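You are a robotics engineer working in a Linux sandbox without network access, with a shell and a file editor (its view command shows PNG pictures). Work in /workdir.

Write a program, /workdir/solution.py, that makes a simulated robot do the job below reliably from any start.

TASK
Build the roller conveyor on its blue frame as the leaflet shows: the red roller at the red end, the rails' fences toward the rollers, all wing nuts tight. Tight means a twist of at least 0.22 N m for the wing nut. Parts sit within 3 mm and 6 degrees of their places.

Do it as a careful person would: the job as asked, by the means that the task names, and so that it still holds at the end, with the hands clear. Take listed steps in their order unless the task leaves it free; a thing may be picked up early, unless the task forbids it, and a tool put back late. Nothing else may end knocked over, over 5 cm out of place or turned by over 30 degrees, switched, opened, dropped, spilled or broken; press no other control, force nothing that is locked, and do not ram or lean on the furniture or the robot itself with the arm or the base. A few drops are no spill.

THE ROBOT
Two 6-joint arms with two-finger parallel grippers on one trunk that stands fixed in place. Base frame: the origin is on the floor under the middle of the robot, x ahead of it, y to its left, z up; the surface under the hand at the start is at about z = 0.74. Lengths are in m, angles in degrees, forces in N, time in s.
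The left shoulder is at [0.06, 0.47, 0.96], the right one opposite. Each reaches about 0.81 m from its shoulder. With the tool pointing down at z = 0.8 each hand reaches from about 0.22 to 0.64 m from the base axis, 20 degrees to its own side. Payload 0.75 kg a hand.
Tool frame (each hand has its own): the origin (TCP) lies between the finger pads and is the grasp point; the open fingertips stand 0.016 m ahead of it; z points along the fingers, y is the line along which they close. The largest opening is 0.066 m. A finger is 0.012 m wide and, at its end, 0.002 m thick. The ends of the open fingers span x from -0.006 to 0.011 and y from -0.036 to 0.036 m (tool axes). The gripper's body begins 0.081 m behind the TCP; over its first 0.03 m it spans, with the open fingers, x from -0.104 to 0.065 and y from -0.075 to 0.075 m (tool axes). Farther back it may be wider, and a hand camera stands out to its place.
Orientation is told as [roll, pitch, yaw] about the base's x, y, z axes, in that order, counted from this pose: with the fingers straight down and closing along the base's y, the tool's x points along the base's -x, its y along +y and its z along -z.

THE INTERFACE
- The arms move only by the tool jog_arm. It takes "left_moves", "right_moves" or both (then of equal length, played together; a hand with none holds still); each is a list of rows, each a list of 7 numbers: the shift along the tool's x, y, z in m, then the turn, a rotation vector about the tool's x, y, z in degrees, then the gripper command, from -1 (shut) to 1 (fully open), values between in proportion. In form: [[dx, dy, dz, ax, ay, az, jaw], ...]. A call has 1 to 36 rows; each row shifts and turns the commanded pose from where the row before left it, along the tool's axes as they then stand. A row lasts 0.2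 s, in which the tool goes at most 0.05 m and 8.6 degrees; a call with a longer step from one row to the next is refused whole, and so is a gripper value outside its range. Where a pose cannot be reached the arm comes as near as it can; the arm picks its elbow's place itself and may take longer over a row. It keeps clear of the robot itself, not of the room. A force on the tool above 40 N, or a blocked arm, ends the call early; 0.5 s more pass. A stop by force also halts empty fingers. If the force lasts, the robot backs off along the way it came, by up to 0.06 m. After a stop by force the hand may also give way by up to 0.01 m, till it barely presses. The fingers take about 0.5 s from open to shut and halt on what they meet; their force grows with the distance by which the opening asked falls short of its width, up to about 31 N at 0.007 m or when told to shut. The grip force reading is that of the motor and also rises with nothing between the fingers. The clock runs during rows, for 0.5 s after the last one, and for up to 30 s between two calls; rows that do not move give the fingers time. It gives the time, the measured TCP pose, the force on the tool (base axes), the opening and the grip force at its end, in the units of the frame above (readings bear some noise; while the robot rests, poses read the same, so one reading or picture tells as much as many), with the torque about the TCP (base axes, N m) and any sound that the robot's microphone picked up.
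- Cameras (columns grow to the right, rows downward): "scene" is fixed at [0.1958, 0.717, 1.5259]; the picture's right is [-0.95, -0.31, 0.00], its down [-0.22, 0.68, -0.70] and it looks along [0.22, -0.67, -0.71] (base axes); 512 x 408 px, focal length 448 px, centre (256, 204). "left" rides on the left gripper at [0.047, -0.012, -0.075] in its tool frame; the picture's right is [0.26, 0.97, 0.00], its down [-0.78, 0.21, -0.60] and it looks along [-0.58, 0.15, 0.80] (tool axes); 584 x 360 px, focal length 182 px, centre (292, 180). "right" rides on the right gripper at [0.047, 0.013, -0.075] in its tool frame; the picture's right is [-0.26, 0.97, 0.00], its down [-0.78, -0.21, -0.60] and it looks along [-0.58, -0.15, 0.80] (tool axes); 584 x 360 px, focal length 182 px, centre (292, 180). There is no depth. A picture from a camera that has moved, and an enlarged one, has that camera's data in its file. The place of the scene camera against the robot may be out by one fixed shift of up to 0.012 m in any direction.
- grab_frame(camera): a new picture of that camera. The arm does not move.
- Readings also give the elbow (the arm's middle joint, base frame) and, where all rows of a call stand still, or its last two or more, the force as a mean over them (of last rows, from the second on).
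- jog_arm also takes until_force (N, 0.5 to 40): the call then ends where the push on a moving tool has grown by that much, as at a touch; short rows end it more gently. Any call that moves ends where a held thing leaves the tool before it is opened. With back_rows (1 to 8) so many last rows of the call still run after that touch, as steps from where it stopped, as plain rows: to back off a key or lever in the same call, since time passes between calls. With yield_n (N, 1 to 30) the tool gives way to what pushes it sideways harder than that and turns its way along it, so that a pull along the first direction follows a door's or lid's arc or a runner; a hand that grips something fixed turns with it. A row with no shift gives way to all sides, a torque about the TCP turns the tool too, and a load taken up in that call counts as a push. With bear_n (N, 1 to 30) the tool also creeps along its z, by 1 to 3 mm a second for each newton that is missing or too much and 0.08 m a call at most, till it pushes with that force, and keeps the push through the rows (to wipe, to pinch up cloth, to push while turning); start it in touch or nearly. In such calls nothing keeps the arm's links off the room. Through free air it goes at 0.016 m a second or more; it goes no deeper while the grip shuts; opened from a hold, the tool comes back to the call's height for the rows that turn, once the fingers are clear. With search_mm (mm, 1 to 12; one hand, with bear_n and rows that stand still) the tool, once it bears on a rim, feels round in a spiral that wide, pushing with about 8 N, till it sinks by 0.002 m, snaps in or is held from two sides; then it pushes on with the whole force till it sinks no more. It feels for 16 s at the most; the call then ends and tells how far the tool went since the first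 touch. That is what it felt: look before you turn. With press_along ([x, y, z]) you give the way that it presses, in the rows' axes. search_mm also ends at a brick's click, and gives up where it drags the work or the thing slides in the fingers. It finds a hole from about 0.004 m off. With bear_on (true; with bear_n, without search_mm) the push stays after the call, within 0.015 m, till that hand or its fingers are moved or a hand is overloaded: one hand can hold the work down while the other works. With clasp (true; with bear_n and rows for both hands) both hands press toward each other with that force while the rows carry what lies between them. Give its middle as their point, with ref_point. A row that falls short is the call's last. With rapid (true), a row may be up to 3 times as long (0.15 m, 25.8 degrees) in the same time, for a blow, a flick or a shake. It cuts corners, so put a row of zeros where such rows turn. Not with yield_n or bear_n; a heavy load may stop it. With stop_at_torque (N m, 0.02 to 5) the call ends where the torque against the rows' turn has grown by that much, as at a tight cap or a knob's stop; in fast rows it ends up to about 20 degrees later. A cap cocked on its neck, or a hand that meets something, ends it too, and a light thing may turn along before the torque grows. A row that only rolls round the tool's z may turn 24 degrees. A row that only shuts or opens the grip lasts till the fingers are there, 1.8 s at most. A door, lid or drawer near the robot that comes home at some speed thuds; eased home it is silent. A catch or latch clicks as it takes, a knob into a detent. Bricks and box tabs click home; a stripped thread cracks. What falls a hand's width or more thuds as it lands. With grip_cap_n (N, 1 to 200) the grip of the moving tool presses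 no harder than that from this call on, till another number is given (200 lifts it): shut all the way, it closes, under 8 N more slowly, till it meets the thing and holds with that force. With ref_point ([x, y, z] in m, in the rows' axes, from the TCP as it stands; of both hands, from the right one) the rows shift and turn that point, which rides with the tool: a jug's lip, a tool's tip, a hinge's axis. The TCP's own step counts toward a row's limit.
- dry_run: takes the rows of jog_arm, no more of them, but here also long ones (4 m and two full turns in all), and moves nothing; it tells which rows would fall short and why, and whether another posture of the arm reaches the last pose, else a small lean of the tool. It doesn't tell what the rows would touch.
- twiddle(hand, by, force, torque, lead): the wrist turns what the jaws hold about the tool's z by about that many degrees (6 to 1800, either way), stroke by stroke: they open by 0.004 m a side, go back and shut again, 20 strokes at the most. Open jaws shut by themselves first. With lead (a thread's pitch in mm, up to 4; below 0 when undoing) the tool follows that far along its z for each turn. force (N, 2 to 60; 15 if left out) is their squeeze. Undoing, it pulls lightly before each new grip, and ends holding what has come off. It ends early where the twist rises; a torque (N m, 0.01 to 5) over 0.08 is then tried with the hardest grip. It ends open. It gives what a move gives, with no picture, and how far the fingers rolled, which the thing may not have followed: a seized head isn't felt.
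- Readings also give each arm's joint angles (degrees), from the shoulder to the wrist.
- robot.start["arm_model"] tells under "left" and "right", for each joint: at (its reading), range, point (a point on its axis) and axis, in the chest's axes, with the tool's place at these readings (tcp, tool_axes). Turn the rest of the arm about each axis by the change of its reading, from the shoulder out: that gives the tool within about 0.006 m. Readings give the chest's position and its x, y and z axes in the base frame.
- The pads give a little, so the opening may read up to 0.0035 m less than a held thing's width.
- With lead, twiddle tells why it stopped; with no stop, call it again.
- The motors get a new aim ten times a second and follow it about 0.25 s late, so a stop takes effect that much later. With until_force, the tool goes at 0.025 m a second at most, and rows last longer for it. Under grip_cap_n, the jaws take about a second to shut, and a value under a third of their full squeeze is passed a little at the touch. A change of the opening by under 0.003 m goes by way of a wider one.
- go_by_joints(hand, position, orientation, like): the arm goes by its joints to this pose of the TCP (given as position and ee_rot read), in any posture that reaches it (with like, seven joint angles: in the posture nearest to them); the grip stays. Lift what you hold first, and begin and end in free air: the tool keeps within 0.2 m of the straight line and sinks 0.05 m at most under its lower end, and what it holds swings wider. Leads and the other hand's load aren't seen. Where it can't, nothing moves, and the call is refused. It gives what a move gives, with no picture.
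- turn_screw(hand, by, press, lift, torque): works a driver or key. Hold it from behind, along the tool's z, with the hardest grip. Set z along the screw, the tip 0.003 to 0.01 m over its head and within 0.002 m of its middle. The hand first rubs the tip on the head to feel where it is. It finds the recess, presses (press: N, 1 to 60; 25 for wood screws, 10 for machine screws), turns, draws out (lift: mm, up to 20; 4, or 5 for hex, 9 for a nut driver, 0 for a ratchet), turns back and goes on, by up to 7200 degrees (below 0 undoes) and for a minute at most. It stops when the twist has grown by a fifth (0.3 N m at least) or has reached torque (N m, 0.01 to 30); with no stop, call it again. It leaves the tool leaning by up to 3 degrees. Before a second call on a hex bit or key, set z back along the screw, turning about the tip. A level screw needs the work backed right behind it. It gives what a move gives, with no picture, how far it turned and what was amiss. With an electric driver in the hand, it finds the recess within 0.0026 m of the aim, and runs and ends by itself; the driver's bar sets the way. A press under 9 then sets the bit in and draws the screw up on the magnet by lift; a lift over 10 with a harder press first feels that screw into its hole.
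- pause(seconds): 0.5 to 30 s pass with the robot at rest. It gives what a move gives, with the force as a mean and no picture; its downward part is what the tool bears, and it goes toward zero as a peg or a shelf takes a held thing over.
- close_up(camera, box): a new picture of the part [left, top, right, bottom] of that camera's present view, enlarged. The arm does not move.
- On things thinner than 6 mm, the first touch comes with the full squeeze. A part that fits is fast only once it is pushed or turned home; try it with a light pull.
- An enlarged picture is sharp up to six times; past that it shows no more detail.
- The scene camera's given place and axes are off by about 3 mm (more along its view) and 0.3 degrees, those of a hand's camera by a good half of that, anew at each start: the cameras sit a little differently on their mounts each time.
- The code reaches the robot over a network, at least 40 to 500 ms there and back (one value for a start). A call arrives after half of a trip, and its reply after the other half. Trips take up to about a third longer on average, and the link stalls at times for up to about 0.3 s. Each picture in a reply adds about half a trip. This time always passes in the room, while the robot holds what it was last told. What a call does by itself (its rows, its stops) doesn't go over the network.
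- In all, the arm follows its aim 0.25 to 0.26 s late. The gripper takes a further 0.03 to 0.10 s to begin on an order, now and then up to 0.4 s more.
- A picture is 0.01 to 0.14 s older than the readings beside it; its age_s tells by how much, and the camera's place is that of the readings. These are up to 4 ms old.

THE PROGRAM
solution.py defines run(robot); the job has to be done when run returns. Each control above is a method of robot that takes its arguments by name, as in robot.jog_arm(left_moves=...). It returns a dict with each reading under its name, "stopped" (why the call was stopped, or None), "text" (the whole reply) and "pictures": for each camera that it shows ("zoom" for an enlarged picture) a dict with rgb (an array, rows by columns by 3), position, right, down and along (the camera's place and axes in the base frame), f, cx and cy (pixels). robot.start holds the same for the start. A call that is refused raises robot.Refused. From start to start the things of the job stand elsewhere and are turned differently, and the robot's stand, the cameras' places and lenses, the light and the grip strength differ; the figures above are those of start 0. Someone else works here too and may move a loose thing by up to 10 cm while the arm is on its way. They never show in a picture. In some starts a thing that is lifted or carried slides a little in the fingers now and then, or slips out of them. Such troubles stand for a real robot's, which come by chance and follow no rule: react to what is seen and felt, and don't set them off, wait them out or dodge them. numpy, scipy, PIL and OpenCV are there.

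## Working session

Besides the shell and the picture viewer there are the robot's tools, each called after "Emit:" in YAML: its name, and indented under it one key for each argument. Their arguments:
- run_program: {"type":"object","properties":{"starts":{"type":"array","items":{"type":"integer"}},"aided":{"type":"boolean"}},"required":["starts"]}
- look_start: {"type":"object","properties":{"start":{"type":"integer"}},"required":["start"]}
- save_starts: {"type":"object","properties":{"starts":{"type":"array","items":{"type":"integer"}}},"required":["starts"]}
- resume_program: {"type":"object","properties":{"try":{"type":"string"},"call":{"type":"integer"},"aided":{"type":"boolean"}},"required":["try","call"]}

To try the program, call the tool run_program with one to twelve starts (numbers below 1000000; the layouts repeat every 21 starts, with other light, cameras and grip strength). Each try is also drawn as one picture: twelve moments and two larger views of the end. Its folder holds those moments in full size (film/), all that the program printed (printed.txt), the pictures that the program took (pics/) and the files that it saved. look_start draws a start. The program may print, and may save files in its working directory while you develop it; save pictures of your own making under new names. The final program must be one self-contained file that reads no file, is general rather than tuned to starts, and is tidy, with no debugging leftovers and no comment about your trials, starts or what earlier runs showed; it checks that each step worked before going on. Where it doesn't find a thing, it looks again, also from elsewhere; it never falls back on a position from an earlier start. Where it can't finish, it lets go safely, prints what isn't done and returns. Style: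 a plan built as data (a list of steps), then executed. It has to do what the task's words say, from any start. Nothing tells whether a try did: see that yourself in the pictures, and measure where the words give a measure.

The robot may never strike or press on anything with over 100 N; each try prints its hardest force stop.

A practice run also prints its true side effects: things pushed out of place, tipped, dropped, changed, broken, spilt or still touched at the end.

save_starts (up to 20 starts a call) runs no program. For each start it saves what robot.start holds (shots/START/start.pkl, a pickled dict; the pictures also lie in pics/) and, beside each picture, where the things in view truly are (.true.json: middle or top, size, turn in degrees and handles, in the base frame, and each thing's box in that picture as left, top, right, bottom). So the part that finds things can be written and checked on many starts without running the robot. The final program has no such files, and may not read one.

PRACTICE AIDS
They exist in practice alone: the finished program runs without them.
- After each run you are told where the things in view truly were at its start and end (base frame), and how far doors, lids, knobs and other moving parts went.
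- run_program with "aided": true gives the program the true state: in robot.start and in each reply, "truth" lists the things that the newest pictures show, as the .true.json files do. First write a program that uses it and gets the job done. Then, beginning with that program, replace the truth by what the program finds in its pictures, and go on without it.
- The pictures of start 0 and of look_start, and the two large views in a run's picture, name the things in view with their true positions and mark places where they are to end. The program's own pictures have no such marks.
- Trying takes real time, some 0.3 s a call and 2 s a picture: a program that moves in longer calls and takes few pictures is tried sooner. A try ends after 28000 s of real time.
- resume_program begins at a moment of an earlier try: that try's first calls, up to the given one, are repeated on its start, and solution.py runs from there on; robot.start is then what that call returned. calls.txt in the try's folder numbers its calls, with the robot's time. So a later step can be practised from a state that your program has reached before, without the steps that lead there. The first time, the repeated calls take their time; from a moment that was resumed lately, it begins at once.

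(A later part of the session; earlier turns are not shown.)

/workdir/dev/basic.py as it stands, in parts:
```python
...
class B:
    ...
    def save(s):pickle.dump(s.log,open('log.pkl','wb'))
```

View /tmp/a.png

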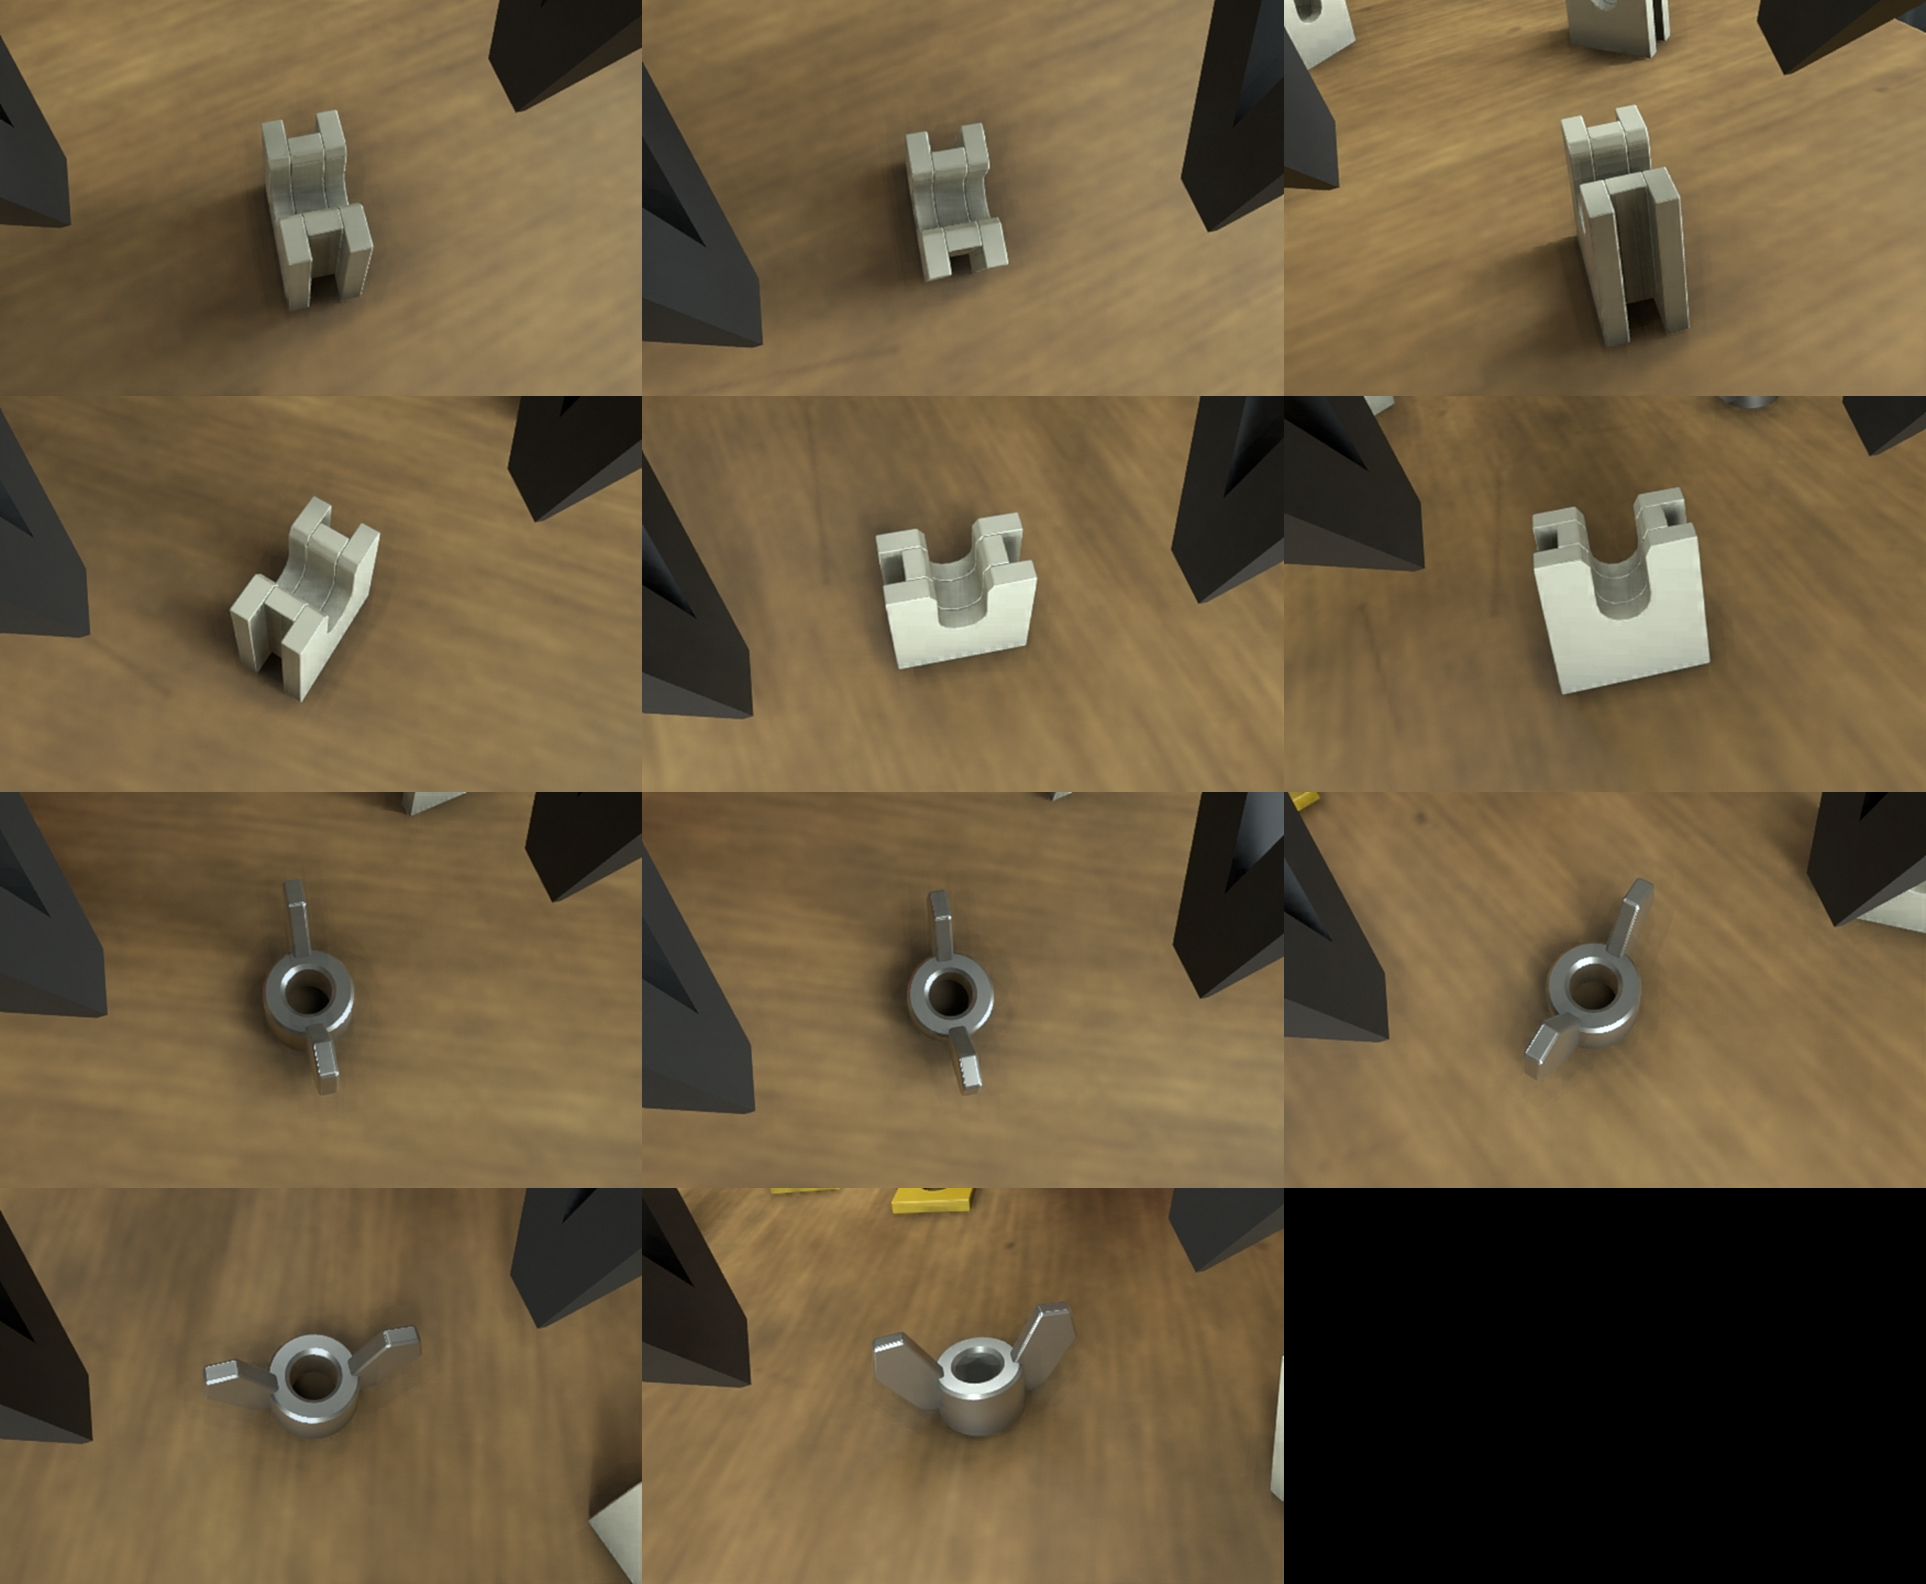

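```bash
cd /workdir
cat > dev/geo.py <<'EOF'
import numpy as np, cv2
from scipy.spatial import ConvexHull
from scipy.spatial.transform import Rotation as Rot

def pose(p=(0, 0, 0), R=None):
    T = np.eye(4)
    T[:3, 3] = p
    if R is not None:
        T[:3, :3] = R
    return T
def inv(T):
    return pose(-T[:3, :3].T @ T[:3, 3], T[:3, :3].T)
def apply(T, P):
    return np.asarray(P) @ T[:3, :3].T + T[:3, 3]
def turn(v):
    return cv2.Rodrigues(np.asarray(v, float))[0]
def step(x):
    return pose(x[:3], turn(x[3:]))
def unstep(T):
    return np.r_[T[:3, 3], Rot.from_matrix(T[:3, :3]).as_rotvec()]
def unit(v):
    return v / (np.linalg.norm(v, axis=-1, keepdims=True) + 1e-12)
def box(x, y, z):
    return [(a, b, c) for a in x for b in y for c in z]
def ring(r, z, n=24, at=(0, 0)):
    return [(at[0] + r * np.cos(a), at[1] + r * np.sin(a), z) for a in np.arange(n) * 2 * np.pi / n]

class Shape:
    def __init__(self, solids, gap, rims=()):
        solids = [np.array(s, float) / 1000 for s in solids]
        self.solids = solids
        planes, self.first, rows, base = [], [], [], 0
        for s in solids:
            hull = ConvexHull(s)
            self.first.append(len(planes))
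            planes += list(np.unique(hull.equations.round(7), axis=0))
            for i, (tri, near) in enumerate(zip(hull.simplices, hull.neighbors)):
                for k, j in enumerate(near):
                    n1, n2 = hull.equations[i, :3], hull.equations[j, :3]
                    if j > i and n1 @ n2 < 0.9995:
                        a, b = np.delete(tri, k)
                        n = max(1, round(np.linalg.norm(s[a] - s[b]) * 1000 / gap))
                        rows += [(base + a, base + b, (m + 0.5) / n, *n1, *n2, len(self.first) - 1) for m in range(n)]
            base += len(s)
        rims = [np.array(s, float) / 1000 for s in rims]
        for s in rims:
            up = unit(np.cross(s[1] - s[0], s[2] - s[1]))
            rows += [(base + m, base + (m + 1) % len(s), 0.5, *up, *up, -1) for m in range(len(s))]
            base += len(s)
        self.planes = np.array(planes)
        V = np.vstack(solids + rims)
        rows = np.array(rows)
        a, b, s = rows[:, 0].astype(int), rows[:, 1].astype(int), rows[:, 2:3]
        pts = V[a] * (1 - s) + V[b] * s
        n1, n2 = rows[:, 3:6], rows[:, 6:9]
        free = (self.distance(pts + 2e-4 * n1) > 5e-5) & (self.distance(pts + 2e-4 * n2) > 5e-5)
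        self.V, self.a, self.b, self.s = V, a[free], b[free], s[free]
        self.pts, self.n1, self.n2 = pts[free], n1[free], n2[free]
        self.along = unit(V[b] - V[a])[free]
        self.solid = rows[free, 9].astype(int)
        self.sharp = ((n1 * n2).sum(1) < 0.6)[free] | (self.solid < 0)
    def distance(self, P):
        return np.maximum.reduceat(P @ self.planes[:, :3].T + self.planes[:, 3], self.first, axis=1).min(1)
    def hides(self, P, eye, grow=-5e-5):
        d0 = (P @ self.planes[:, :3].T + self.planes[:, 3] - grow).astype(np.float32)
        d1 = (self.planes[:, :3] @ eye + self.planes[:, 3] - grow).astype(np.float32)
        t = d0 / np.where(d0 == d1, 1e-9, d0 - d1)
        enter = np.maximum.reduceat(np.where(d0 > 0, np.where(d1 > 0, 2, t), 0), self.first, axis=1)
        leave = np.minimum.reduceat(np.where((d1 > 0) & (d0 <= 0), t, 1), self.first, axis=1)
        return (enter < leave).any(1)

class Pic:
    def __init__(self, p):
        self.rgb = p['rgb']; self.f = p['f']; self.c = np.array([p['cx'], p['cy']]) - 0.5
        U, _, V = np.linalg.svd(np.c_[p['right'], p['down'], p['along']])
        self.T = pose(p['position'], U @ V)
        self.size = np.array(self.rgb.shape[1::-1])
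        self.img = cv2.GaussianBlur(self.rgb.astype(np.float32), (0, 0), 0.7)
    def pixel(self, P):
        return P[..., :2] / np.maximum(P[..., 2:], 1e-3) * self.f + self.c
    def inside(self, uv, m=3):
        return ((uv > m) & (uv < self.size - 1 - m)).all(-1)

def sample(img, uv):
    return cv2.remap(img, np.ascontiguousarray(uv, np.float32), None, cv2.INTER_LINEAR, borderMode=cv2.BORDER_REPLICATE)

def outline(shape, T, pic, blockers=(), creases=True):
    eye = inv(T)[:3, 3]
    v = unit(eye - shape.pts)
    c1, c2 = (shape.n1 * v).sum(1), (shape.n2 * v).sum(1)
    rim = (c1 > 0) != (c2 > 0)
    P = apply(T, shape.pts)
    keep = (rim | (creases & shape.sharp & (c1 > 0.12) & (c2 > 0.12))) & (P[:, 2] > 0.01) & pic.inside(pic.pixel(P))
    i = np.flatnonzero(keep)
    i = i[~shape.hides(shape.pts[i], eye)]
    for other, To, grow in blockers:
        back = inv(To)
        i = i[~other.hides(apply(back, P[i]), back[:3, 3], grow)]
    return i, rim[i]

def normals(shape, T, pic, i):
    P = apply(T, shape.pts[i])
    m = np.cross(P, shape.along[i] @ T[:3, :3].T)
    m *= np.where((m * ((shape.n1[i] + shape.n2[i]) @ T[:3, :3].T)).sum(1, keepdims=True) < 0, -1, 1)
    return P, pic.pixel(P), unit(m[:, :2])

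def find_edges(pic, uv, n, reach, floor=4):
    k = np.arange(-reach - 2, reach + 3)
    at = uv[:, None] + n[:, None] * k[:, None]
    side = n[:, None, ::-1] * [1, -1]
    prof = sum(sample(pic.img, at + side * s) for s in (-1.5, 0, 1.5)) / 3
    g = np.linalg.norm(prof[:, 2:] - prof[:, :-2], axis=2)
    mid = g[:, 1:-1]
    peak = (mid >= g[:, 2:]) & (mid > g[:, :-2]) & (mid > floor)
    score = peak * np.sqrt(mid) * np.exp(-0.8 * (k[2:-2] / reach) ** 2)
    j = score.argmax(1); r = np.arange(len(j))
    a, b, c = g[r, j], g[r, j + 1], g[r, j + 2]
    return k[2:-2][j] + 0.5 * (a - c) / np.minimum(a - 2 * b + c, -1e-6) * peak[r, j], peak[r, j], b

def jac(shape, T, pic, i, P, n):
    g = np.c_[n, -(n * P[:, :2]).sum(1) / P[:, 2]] * pic.f / P[:, 2:]
    g = g @ T[:3, :3]
    return np.c_[g, np.cross(shape.pts[i], g)]

def shift_search(shape, T, pic, reach, blockers=(), img=None):
    i, rim = outline(shape, T, pic, blockers)
    P, uv, n = normals(shape, T, pic, i)
    I = cv2.GaussianBlur(pic.img if img is None else img, (0, 0), 1.5)
    gx, gy = np.atleast_3d(cv2.Sobel(I, -1, 1, 0)), np.atleast_3d(cv2.Sobel(I, -1, 0, 1))
    gx, gy = [np.pad(g, ((reach, reach), (reach, reach), (0, 0))) for g in (gx, gy)]
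    S = 0
    for (u, v), (a, b) in zip(uv.round().astype(int)[::max(1,len(uv)//200)], n[::max(1,len(uv)//200)]):
        w = np.s_[v:v + 2 * reach + 1, u:u + 2 * reach + 1]
        S = S + np.sqrt(np.linalg.norm(gx[w] * a + gy[w] * b, axis=2))
    d = np.array(np.unravel_index(S.argmax(), S.shape))[::-1] - reach
    c = uv.mean(0)
    r0, r1 = unit(np.r_[(c - pic.c) / pic.f, 1]), unit(np.r_[(c + d - pic.c) / pic.f, 1])
    return pose(R=turn(np.cross(r0, r1))) @ T, d

def fit(shape, T, pics, reaches=(12, 8, 5, 3, 2), blockers=(), prior=None, creases=True):
    T0 = T
    prior = np.diag(1 / np.array([.02] * 3 + [.1] * 3) ** 2) if prior is None else prior
    for reach in reaches:
        idx = [outline(shape, T, pic, blockers, creases)[0] for pic in pics]
        for _ in range(3):
            J, d = [], []
            for pic, i in zip(pics, idx):
                if not len(i): continue
                P, uv, n = normals(shape, T, pic, i)
                e, ok, _g = find_edges(pic, uv, n, reach)
                J.append(jac(shape, T, pic, i, P, n)[ok]); d.append(e[ok])
            J, d = np.vstack(J), np.concatenate(d)
            x = np.zeros(6)
            for _ in range(4):
                w = 1 / (1 + ((d - J @ x) / (0.3 * reach)) ** 2) ** 2 / (0.6 * reach) ** 2
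                H = J.T * w @ J
                x = np.linalg.solve(H + prior, J.T @ (w * d) + prior @ unstep(inv(T) @ T0))
            T = T @ step(x)
    return T, (abs(d - J @ x) < 1).sum() / sum(map(len, idx)), H

def draw(pic, items, k=2, blockers=()):
    im = cv2.resize(pic.rgb, None, fx=k, fy=k, interpolation=cv2.INTER_CUBIC)
    for shape, T in items:
        i, rim = outline(shape, T, pic, blockers)
        for (u, v), r in zip((pic.pixel(apply(T, shape.pts[i])) + .5) * k - .5, rim):
            cv2.circle(im, (int(u * 16), int(v * 16)), 12, (0, 255, 0) if r else (255, 0, 255), -1, cv2.LINE_AA, 4)
    return im
def sheet(ims, out, cols=3):
    from PIL import Image
    h = max(i.shape[0] for i in ims); w = max(i.shape[1] for i in ims); cols = min(cols, len(ims))
    W = np.zeros((h * -(-len(ims) // cols), w * cols, 3), np.uint8)
    for k, im in enumerate(ims): W[k // cols * h:k // cols * h + im.shape[0], k % cols * w:k % cols * w + im.shape[1]] = im
    Image.fromarray(W).save(out)

def bundle(make, par, free, groups, reaches=(10, 8, 6, 4, 3, 2, 2), gap=2, creases=True, sig=2.0):
    """groups: list of dict(T, pics, blockers)"""
    def verts(p):
        s, r = make(**p); return np.vstack([np.array(x, float) for x in list(s) + list(r)]) / 1000
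    for reach in reaches:
      for rep in range(2):
        s, r = make(**par); shape = Shape(s, gap, r); V = verts(par)
        dV = [(verts({**par, k: par[k] + 1e-3}) - V) / 1e-3 for k in free]
        dP = np.stack([d[shape.a] * (1 - shape.s) + d[shape.b] * shape.s for d in dV], -1)
        A, b = [], []; nf = len(free); N = nf + 6 * len(groups)
        for gi, g in enumerate(groups):
            for pic in g['pics']:
                i, rim = outline(shape, g['T'], pic, g.get('blockers', ()), creases)
                if not len(i): continue
                P, uv, n = normals(shape, g['T'], pic, i)
                e, ok, _g = find_edges(pic, uv, n, reach)
                J = jac(shape, g['T'], pic, i, P, n)
                row = np.zeros((len(i), N)); row[:, :nf] = np.einsum('ni,nik->nk', J[:, :3], dP[i]); row[:, nf + 6 * gi:nf + 6 * gi + 6] = J
                A.append(row[ok]); b.append(e[ok])
        A, b = np.vstack(A), np.concatenate(b)
        pr = np.diag(1 / np.concatenate([[sig] * nf] + [g.get('sd', [.01] * 3 + [.05] * 3) for g in groups]) ** 2)
        x = np.zeros(N)
        for _ in range(4):
            w = 1 / (1 + ((b - A @ x) / (0.4 * reach)) ** 2) ** 2 / (0.5 * reach) ** 2
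            x = np.linalg.solve(A.T * w @ A + pr, A.T @ (w * b))
        for k, v in zip(free, x): par[k] += v
        for gi, g in enumerate(groups): g['T'] = g['T'] @ step(x[nf + 6 * gi:nf + 6 * gi + 6])
    print('n', len(b), 'med', np.median(abs(b)).round(2), {k: round(float(par[k]), 2) for k in par})
    return par
EOF
cat > dev/m_fingers.py <<'EOF'
from geo import *
import basic,pickle
log=pickle.load(open('/workdir/runs/006_start0/log.pkl','rb'))
for k,e in enumerate(log): print(k,e['cam'],round(e['pic']['f']),e['read']['right_opening'],end='; ')
ims=[]
for k in (25,27):
    e=log[k];pic=Pic(e['pic']);T=inv(pic.T)@basic.pose(e['read'],'right')
    im=cv2.resize((255*(pic.rgb/255)**.5).astype(np.uint8),None,fx=3,fy=3,interpolation=cv2.INTER_CUBIC)
    ax=0 if k==25 else 1
    for a in range(-40,41,10):
        for z in range(-80,21,10):
            P=np.zeros(3);P[ax]=a/1e3;P[2]=z/1e3;u,v=(pic.pixel(apply(T,P))+.5)*3
            cv2.circle(im,(int(u),int(v)),4 if a==0 and z==0 else 2,(0,255,0),-1)
    ims.append(im[:,400:1300])
sheet(ims,'/tmp/a.png',2)
EOF
cd dev; python3 m_fingers.py
```

```text
0 right 182 0.0661; 1 right 638 0.0661; 2 right 182 0.0661; 3 right 638 0.0661; 4 right 182 0.0661; 5 right 638 0.0661; 6 right 182 0.0661; 7 right 638 0.0661; 8 right 182 0.0661; 9 right 638 0.0661; 10 right 182 0.0661; 11 right 638 0.0661; 12 right 182 0.0661; 13 right 638 0.0661; 14 right 182 0.0661; 15 right 638 0.0661; 16 right 182 0.0661; 17 right 638 0.0661; 18 right 182 0.0661; 19 right 638 0.0661; 20 right 182 0.0661; 21 right 638 0.0661; 22 right 182 0.0; 23 right 547 0.0; 24 left 182 0.0; 25 left 638 0.0; 26 left 182 0.0161; 27 left 638 0.0161; 28 right 182 0.0161; 29 right 547 0.0161; 30 scene 2018 0.0658; 31 left 182 0.0658; 32 scene 2018 0.0658; 33 left 182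 0.0658; 34 scene 2018 0.0658; 
```

View /tmp/a.png

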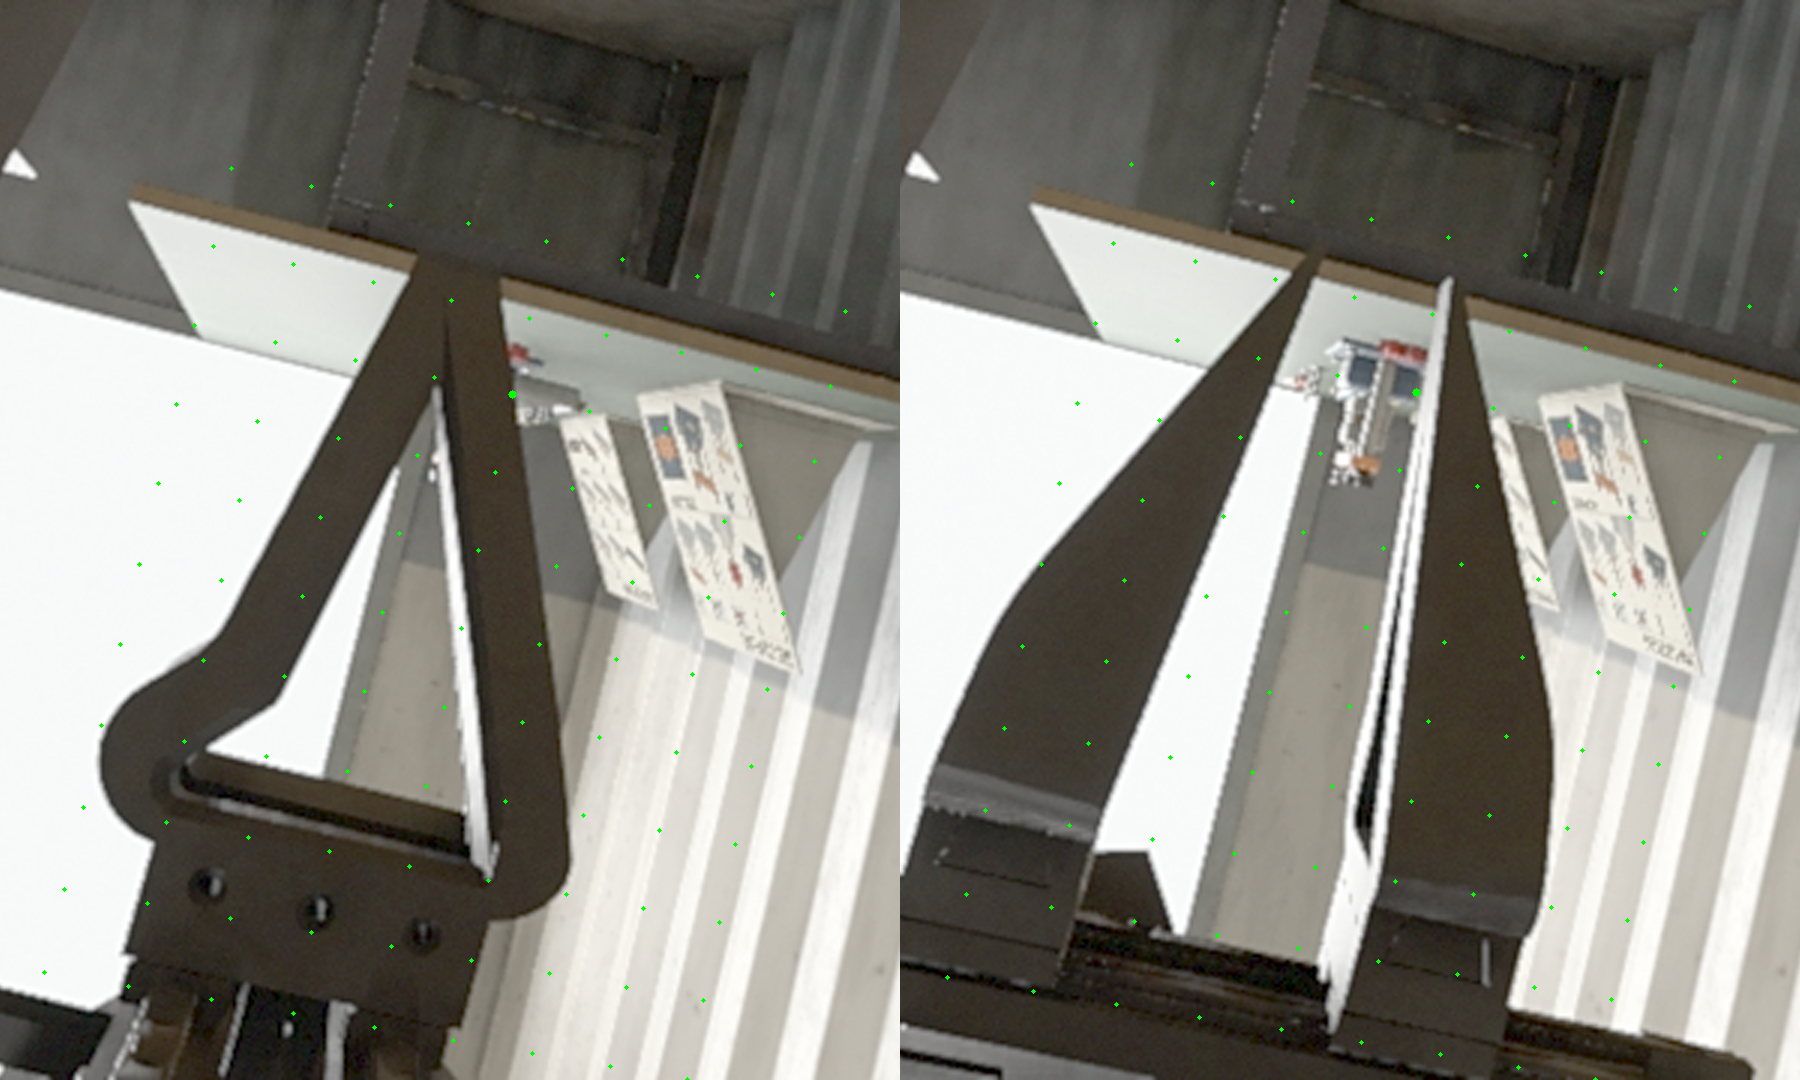

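```bash
cd /workdir/dev; cat > models0.py <<'EOF'
from geo import *
def fingers(o=66,zt=16,k=.085,y0=0,t0=1.5,t1=19,xa0=8,xa1=26,xb0=-3,xb1=-21,xc=26,zc=-56,rb=12,tb=20):
    S=[]
    for s in(-1,1):
        yi=lambda z:o/2+y0+k*(zt-z)
        xb=xb0+(xb1-xb0)*(zt+40)/(zt+56)
        S.append([(x,s*(yi(zt)+t),zt) for x in(xa0,xb0) for t in(0,t0)]+[(x,s*(yi(-40)+t),-40) for x in(xa1,xb) for t in(0,t1)])
        S.append([(xc+rb*np.cos(a),s*(yi(zc+rb*np.sin(a))+t),zc+rb*np.sin(a)) for a in np.arange(16)*np.pi/8 for t in(0,tb)]+[(x,s*(yi(z)+t),z) for x,z in((xa1,-40),(xb,-40),(xb1,-56),(xb1,-68)) for t in(0,t1)])
    return S,[]
def frame(px=76,py=149,hx=12,hy=12,top=60,bw=10,b0=10,b1=30,sx=70,t=2.5,p0=10,nb=35,pt=53,cx=1,cz=2,cy=1,pitch=66,nw=9,sr=4,sh=78,sc=1,sz=1.5,stx=76,sty=149):
    S=[]
    for b in(-1,1):
        S.append(box((-px,px),(b*py-bw,b*py+bw),(b0,b1)))
        for a in(-1,1):
            S.append(box((a*px-hx,a*px+hx),(b*py-hy,b*py+hy),(0,top)))
            at=(a*stx,b*sty)
            S.append(ring(sr,top-1,16,at)+ring(sr,sh-sz,16,at)+ring(sr-sc,sh,16,at))
    for a in(-1,1):
        x=a*sx
        S.append(box((x-t,x+t),(-py,py),(p0,nb)))
        e=[-py]+[(k-1.5)*pitch+s*nw for k in range(4) for s in(-1,1)]+[py]
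        for y0,y1 in zip(e[::2],e[1::2]):
            S.append(box((x-t,x+t),(y0,y1),(nb-1,pt-cz))+box((x-t+cx,x+t-cx),(y0+cy,y1-cy),(pt,)))
    return S,[]
def bush(w=13,t=7,g=3,h=27.5,cw=8.5,c0=4,r=4.5,zc=18,ch=1.5,cv=2):
    S=[]
    for y,ww,z0 in(((-t,-g),w,0),((g,t),w,0),((-g-.5,g+.5),cw,c0)):
        S.append(box((-ww,ww),y,(z0,zc-r)))
        for s in(-1,1):
            S.append([(s*x,b,z) for x,z in((r,z0),(ww,z0),(ww,h),(r+ch,h),(r,h-cv)) for b in y])
    for s in(-1,1):
        for a0,a1 in((0,30),(30,60),(60,90)):
            S.append([(s*x,b,z) for x,z in[(r*np.sin(a),zc-r*np.cos(a)) for a in np.radians((a0,a1))]+[(r+1,zc-r-1)] for b in(-t,t)])
    return S,[]
def nut(r0=8,r1=7,h=10,rb=4,wt=1.5,x0=6,z0=2,x1=17,z1=10,x2=19.5,z2=16,x3=18,x4=14,top=20,x5=6,z5=10):
    S=[ring(r0,0)+ring(r1,h)]
    for s in(-1,1):S.append([(s*x,y,z) for x,z in((x0,z0),(x1,z1),(x2,z2),(x3,top),(x4,top),(x5,z5)) for y in(-wt,wt)])
    return S,[ring(rb,h)]
def rail(l=160,w=12,t=3,fl=120,f0=9,f1=12,h=30,hx=149,hy=0,hr=5):
    return [box((-l,l),(-w,w),(0,t)),box((-fl,fl),(f0,f1),(0,h))],[ring(hr,t,24,(s*hx,hy)) for s in(-1,1)]
def roller(r=20,l=60,ra=4,la=78):
    return [[(x,z,y) for x,y,z in ring(a,-b,n)+ring(a,b,n)] for a,b,n in((r,l,40),(ra,la,16))],[]
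import inspect
def dflt(f):return {k:v.default for k,v in inspect.signature(f).parameters.items()}
def shp(f,gap=2,**k):
    s,r=f(**k);return Shape(s,gap,r)
EOF
cat > m_fingers.py <<'EOF'
from models0 import *
import basic,pickle
log=pickle.load(open('/workdir/runs/006_start0/log.pkl','rb'))
ims=[]
for k in (0,1,29,28):
    e=log[k];pic=Pic(e['pic']);T=inv(pic.T)@basic.pose(e['read'],'right')
    pic.rgb=(255*(pic.rgb/255)**.7).astype(np.uint8)
    ims.append(draw(pic,[(shp(fingers,1,o=e['read']['right_opening']*1000),T)],1.5))
sheet(ims,'/tmp/a.png',2)
EOF
python3 m_fingers.py
```

```text
(no output)
```

View /tmp/a.png

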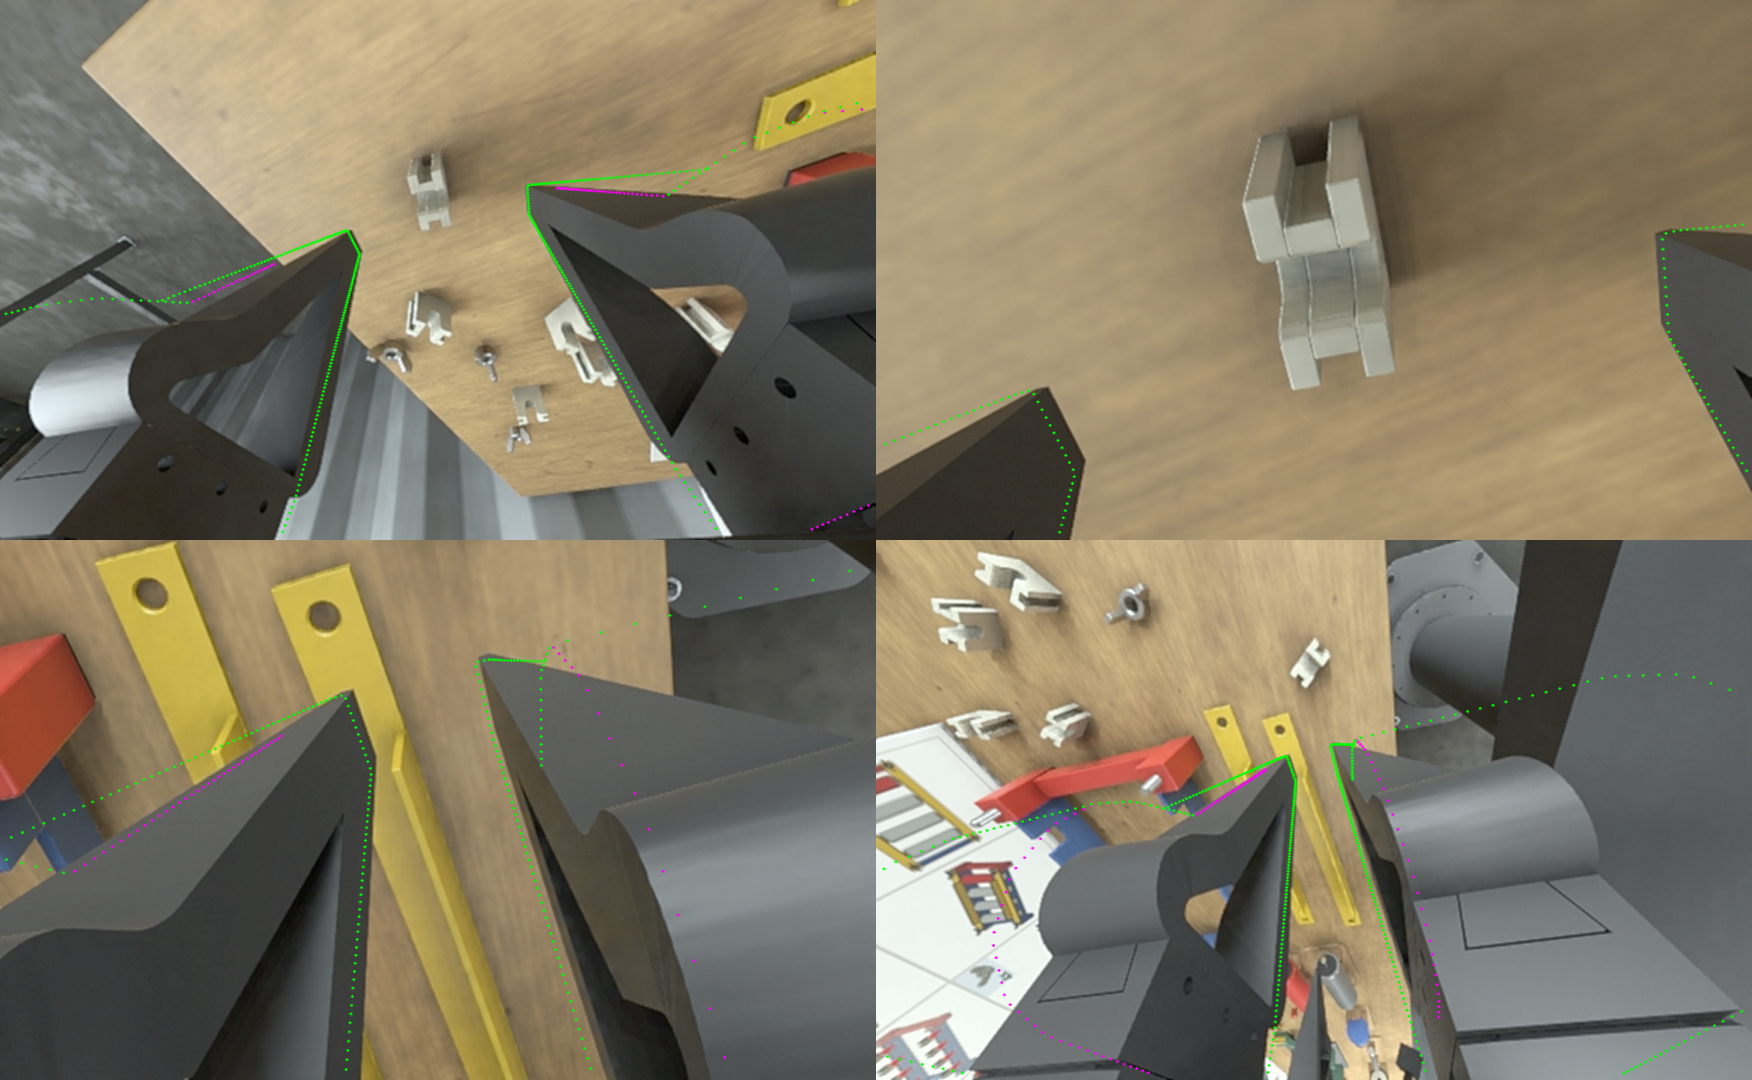

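```bash
cd /workdir/dev; python3 - <<'EOF'
s=open('geo.py').read()
old=s[s.index("        s, r = make(**par); shape = Shape"):s.index("        A, b = [], []; nf")]
s=s.replace(old,"""        cache = {}
        def build(ov):
            key = str(ov)
            if key not in cache:
                pp = {**par, **ov}; s, r = make(**pp); shape = Shape(s, gap, r); V = verts(pp)
                dV = [(verts({**pp, k: pp[k] + 1e-3}) - V) / 1e-3 for k in free]
                cache[key] = shape, np.stack([d[shape.a] * (1 - shape.s) + d[shape.b] * shape.s for d in dV], -1)
            return cache[key]
""")
s=s.replace("""            for pic in g['pics']:
                i, rim""","""            shape, dP = build(g.get('par', {}))
            for pic in g['pics']:
                i, rim""")
open('geo.py','w').write(s)
s=open('models0.py').read()
old=s[s.index("def fingers"):s.index("def frame")]
s=s.replace(old,'''def fingers(o=66,zt=16,k=.085,y0=-.5,t0=1.5,t1=19,xa0=8,xa1=22,xb0=-3,xb1=-21,xc=21,zc=-54,rb=10,tb=20,dy=0,ro=0):
    S=[]
    for s in(-1,1):
        yi=lambda z:o/2+y0+k*(zt-z)
        xb=xb0+(xb1-xb0)*(zt+40)/(zt+56)
        S.append([(x,s*(yi(zt)+t),zt) for x in(xa0,xb0) for t in(0,t0)]+[(x,s*(yi(-40)+t),-40) for x in(xa1,xb) for t in(0,t1)])
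        S.append([(xc+rb*np.cos(a),s*(yi(zc+rb*np.sin(a))+t),zc+rb*np.sin(a)) for a in np.arange(16)*np.pi/8 for t in(0,tb)]+[(x,s*(yi(z)+t),z) for x,z in((xa1,-40),(xb,-40),(xb1,-56),(xb1,-68)) for t in(0,t1)])
    S=[(np.array(x)+[0,dy,0])@turn([0,0,ro/100]).T for x in S]
    return S,[]
''')
open('models0.py','w').write(s)
EOF
cat > m_fingers.py <<'EOF'
from models0 import *
import basic,pickle
log=pickle.load(open('/workdir/runs/006_start0/log.pkl','rb'))
G=[]
for k in (0,1,29,28,2,3,14,15):
    e=log[k];pic=Pic(e['pic']);T=inv(pic.T)@basic.pose(e['read'],'right')
    pic.rgb=(255*(pic.rgb/255)**.7).astype(np.uint8)
    G.append(dict(T=T,pics=[pic],par=dict(o=e['read']['right_opening']*1000),sd=[1e-7]*6))
par=dflt(fingers)
bundle(fingers,par,[k for k in par if k not in('o',)],G,reaches=(30,20,12,8,5,3,2),creases=False,gap=1,sig=1)
sheet([draw(g['pics'][0],[(shp(fingers,1,**{**par,**g['par']}),g['T'])],1.3) for g in G[:4]],'/tmp/a.png',2)
pickle.dump(par,open('p_fingers.pkl','wb'))
for s in range(0,20,2):
    d=pickle.load(open(f'/workdir/shots/{s}/start.pkl','rb'))
    for h in('left','right'):
        pic=Pic(d['pictures'][h]);T=inv(pic.T)@basic.pose(d,h)
        T1,q,H=fit(shp(fingers,1,**{**par,'o':d[h+'_opening']*1000}),T,[pic],prior=np.diag(1/np.array([.002]*3+[.003]*3)**2),creases=False)
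        print(s,h,inv(T)[:3,3]*1e3,(unstep(inv(T)@T1)*([1e3]*3+[57.3]*3)).round(2),round(q,2))
EOF
python3 m_fingers.py
```

```text
n 1846 med 0.29 {'o': 66.0, 'zt': 19.54, 'k': 0.11, 'y0': -0.03, 't0': 3.77, 't1': 25.37, 'xa0': 5.89, 'xa1': 17.28, 'xb0': -3.69, 'xb1': -31.26, 'xc': 16.83, 'zc': -52.73, 'rb': 12.73, 'tb': 19.14, 'dy': 0.34, 'ro': 0.12}
0 left [ 47.4774 -12.4778 -75.8035] [ 2.58  0.83 -4.68 -0.07  0.03 -0.14] 0.84
0 right [ 46.9724  12.3711 -74.5549] [ 0.22 -0.15 -0.36  0.05  0.02  0.  ] 0.78
2 left [ 47.5345 -12.1624 -75.6675] [ 3.25  0.92 -5.09  0.    0.15 -0.22] 0.87
2 right [ 46.9009  12.3534 -74.9795] [ 0.63  0.61 -1.63 -0.04  0.12  0.18] 0.83
4 left [ 46.8456 -12.3086 -75.7638] [ 1.16 -0.51 -2.2   0.15  0.09 -0.2 ] 0.82
4 right [ 47.1983  12.2074 -74.8171] [ 0.69 -0.6  -4.72  0.04 -0.02  0.08] 0.78
6 left [ 46.9168 -12.5901 -75.628 ] [ 2.29 -1.27 -4.02  0.17  0.1  -0.22] 0.84
6 right [ 46.9675  12.7175 -74.8166] [ 3.44  0.39 -5.96 -0.07  0.06  0.02] 0.82
8 left [ 46.933  -12.3948 -75.5561] [ 2.11 -2.96 -4.36  0.03  0.12 -0.05] 0.87
8 right [ 47.074   12.6055 -74.9058] [ 4.37 -0.37 -4.57 -0.02  0.13  0.02] 0.79
10 left [ 46.8311 -12.4327 -75.5061] [ 1.28  0.27 -5.06  0.02  0.11 -0.13] 0.83
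10 right [ 47.9617  12.2823 -74.607 ] [ 4.35  0.32 -1.3   0.    0.11  0.13] 0.76
12 left [ 46.8906 -11.9528 -75.9197] [ 1.91  0.17 -2.31  0.09  0.06 -0.17] 0.83
12 right [ 47.387   12.0594 -74.6704] [-1.63 -1.52  2.9  -0.08 -0.09  0.22] 0.72
14 left [ 47.5699 -12.9795 -74.8313] [ 4.72 -2.34 -2.88  0.1  -0.03  0.05] 0.82
14 right [ 47.1403  12.2049 -75.1782] [ 2.34  2.07 -4.06 -0.09  0.16  0.01] 0.83
16 left [ 46.8159 -12.4339 -76.0823] [ 3.31 -2.52 -5.71  0.09  0.09  0.  ] 0.86
16 right [ 47.279   12.4281 -74.9046] [ 1.43  0.72 -2.06 -0.04  0.09  0.1 ] 0.8
18 left [ 47.5368 -12.5913 -75.8508] [ 0.54  1.05 -1.76  0.04  0.03 -0.01] 0.83
18 right [ 47.1399  12.7411 -74.6634] [ 1.68  0.17 -1.5  -0.13  0.05  0.19] 0.82
```

View /tmp/a.png

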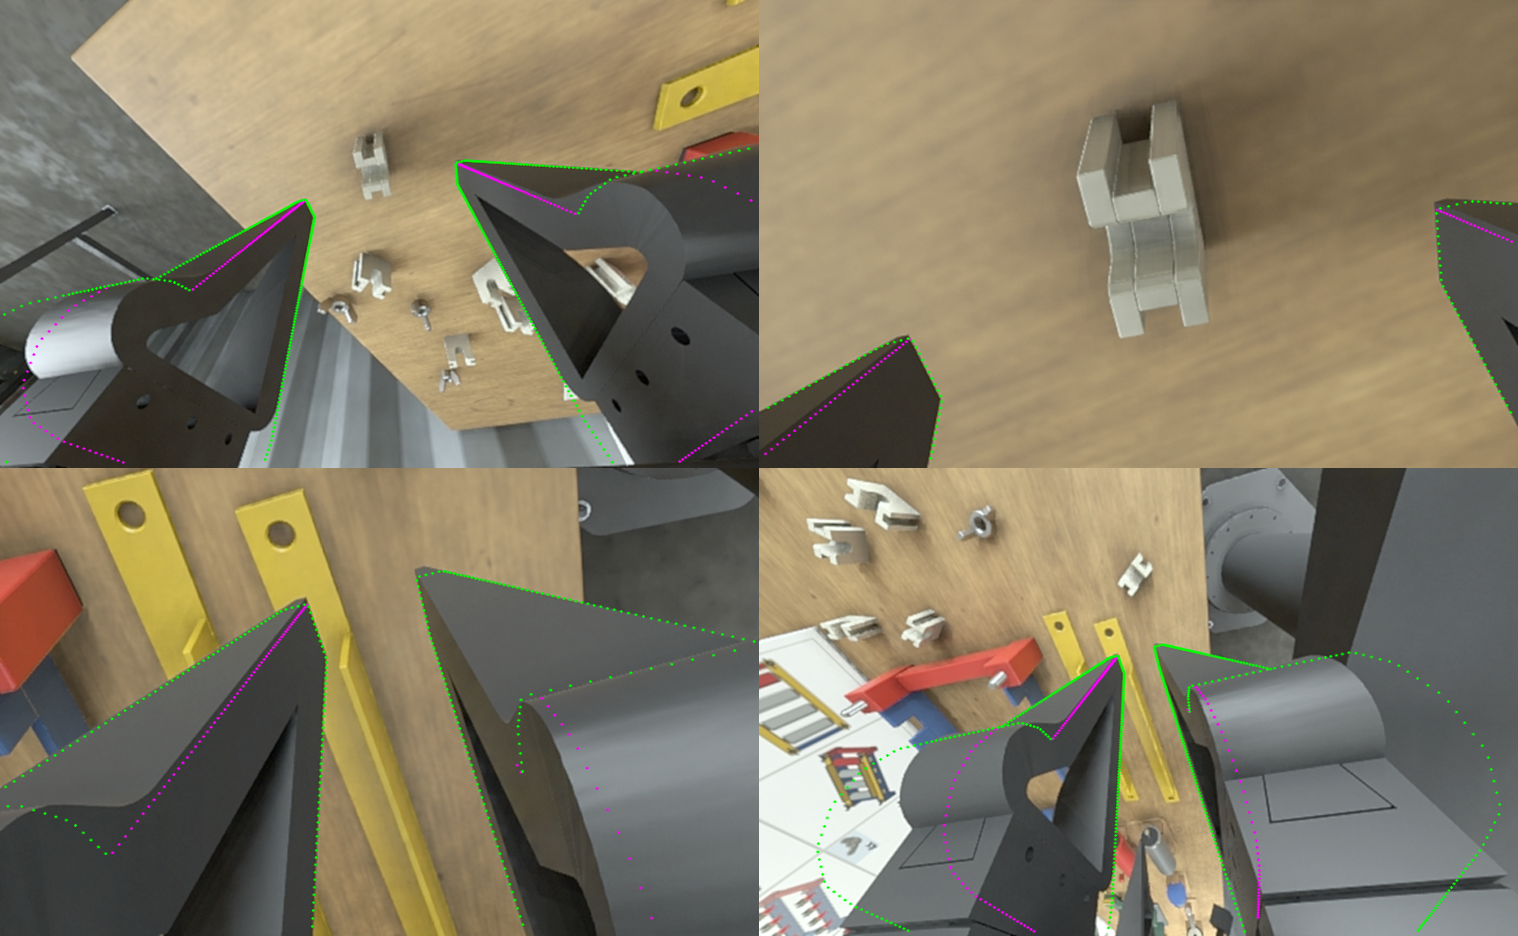

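```bash
cd /workdir/dev; cat > m_fingers.py <<'EOF'
from models0 import *
import basic,pickle
from scipy.optimize import least_squares
log=pickle.load(open('/workdir/runs/006_start0/log.pkl','rb'))
G=[]
for k in (0,1,29,28,2,3,14,15):
    e=log[k];e['pic']['rgb']=(255*(e['pic']['rgb']/255)**.7).astype(np.uint8);pic=Pic(e['pic']);T=inv(pic.T)@basic.pose(e['read'],'right')@pose([-.0021,.0002,.0031])
    G.append(dict(T=T,pics=[pic],par=dict(o=e['read']['right_opening']*1000),sd=[1e-7]*6))
def tri(name,obs):
    def r(x):return np.concatenate([(G[g]['pics'][0].pixel(apply(G[g]['T'],np.array([x[0],s*(G[g]['par']['o']/2+x[1]),x[2]])/1e3))+.5)*1.5-uv for g,s,uv in obs])
    o=least_squares(r,[10,5,-20]);print(name,o.x.round(1),abs(o.fun).max().round(1))
tri('kink',[(0,-1,(215,325)),(0,1,(635,230)),(3,-1,(341,290)),(3,1,(492,260))])
tri('back',[(0,-1,(321,465)),(0,1,(651,438)),(3,-1,(405,462))])
tri('root in',[(0,-1,(146,429)),(0,1,(778,292)),(3,-1,(290,398)),(3,1,(549,353))])
tri('root out',[(0,-1,(47,436)),(3,-1,(182,414)),(3,1,(721,335))])
tri('hole apex',[(0,-1,(342,272)),(0,1,(550,224)),(3,-1,(410,260))])
par=dflt(fingers);par.update(zt=16.4,k=.11,y0=0,t0=2,t1=15,xa0=8.2,xb0=-1.6,xa1=21.5,xb1=-22,xc=22,zc=-53,rb=9.5,tb=13)
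bundle(fingers,par,[k for k in par if k not in('o',)],G,reaches=(20,12,8,5,3,2),creases=True,gap=1,sig=.5)
sheet([draw(g['pics'][0],[(shp(fingers,1,**{**par,**g['par']}),g['T'])],1.2) for g in G[:4]],'/tmp/a.png',2)
pickle.dump(par,open('p_fingers.pkl','wb'))
EOF
python3 m_fingers.py
```

```text
kink [ 21.8   5.1 -40.4] 13.6
back [-29.9   9.4 -49.9] 4.0
root in [ 18.7  10.1 -56.6] 19.9
root out [ 18.8  28.  -58.2] 5.2
hole apex [ 1.2  2.7 -0.6] 1.8
n 2502 med 0.43 {'o': 66.0, 'zt': 16.62, 'k': 0.1, 'y0': 0.07, 't0': 1.09, 't1': 21.08, 'xa0': 8.63, 'xa1': 19.73, 'xb0': -1.74, 'xb1': -27.27, 'xc': 23.09, 'zc': -53.4, 'rb': 7.87, 'tb': 12.38, 'dy': 0.09, 'ro': -0.32}
```

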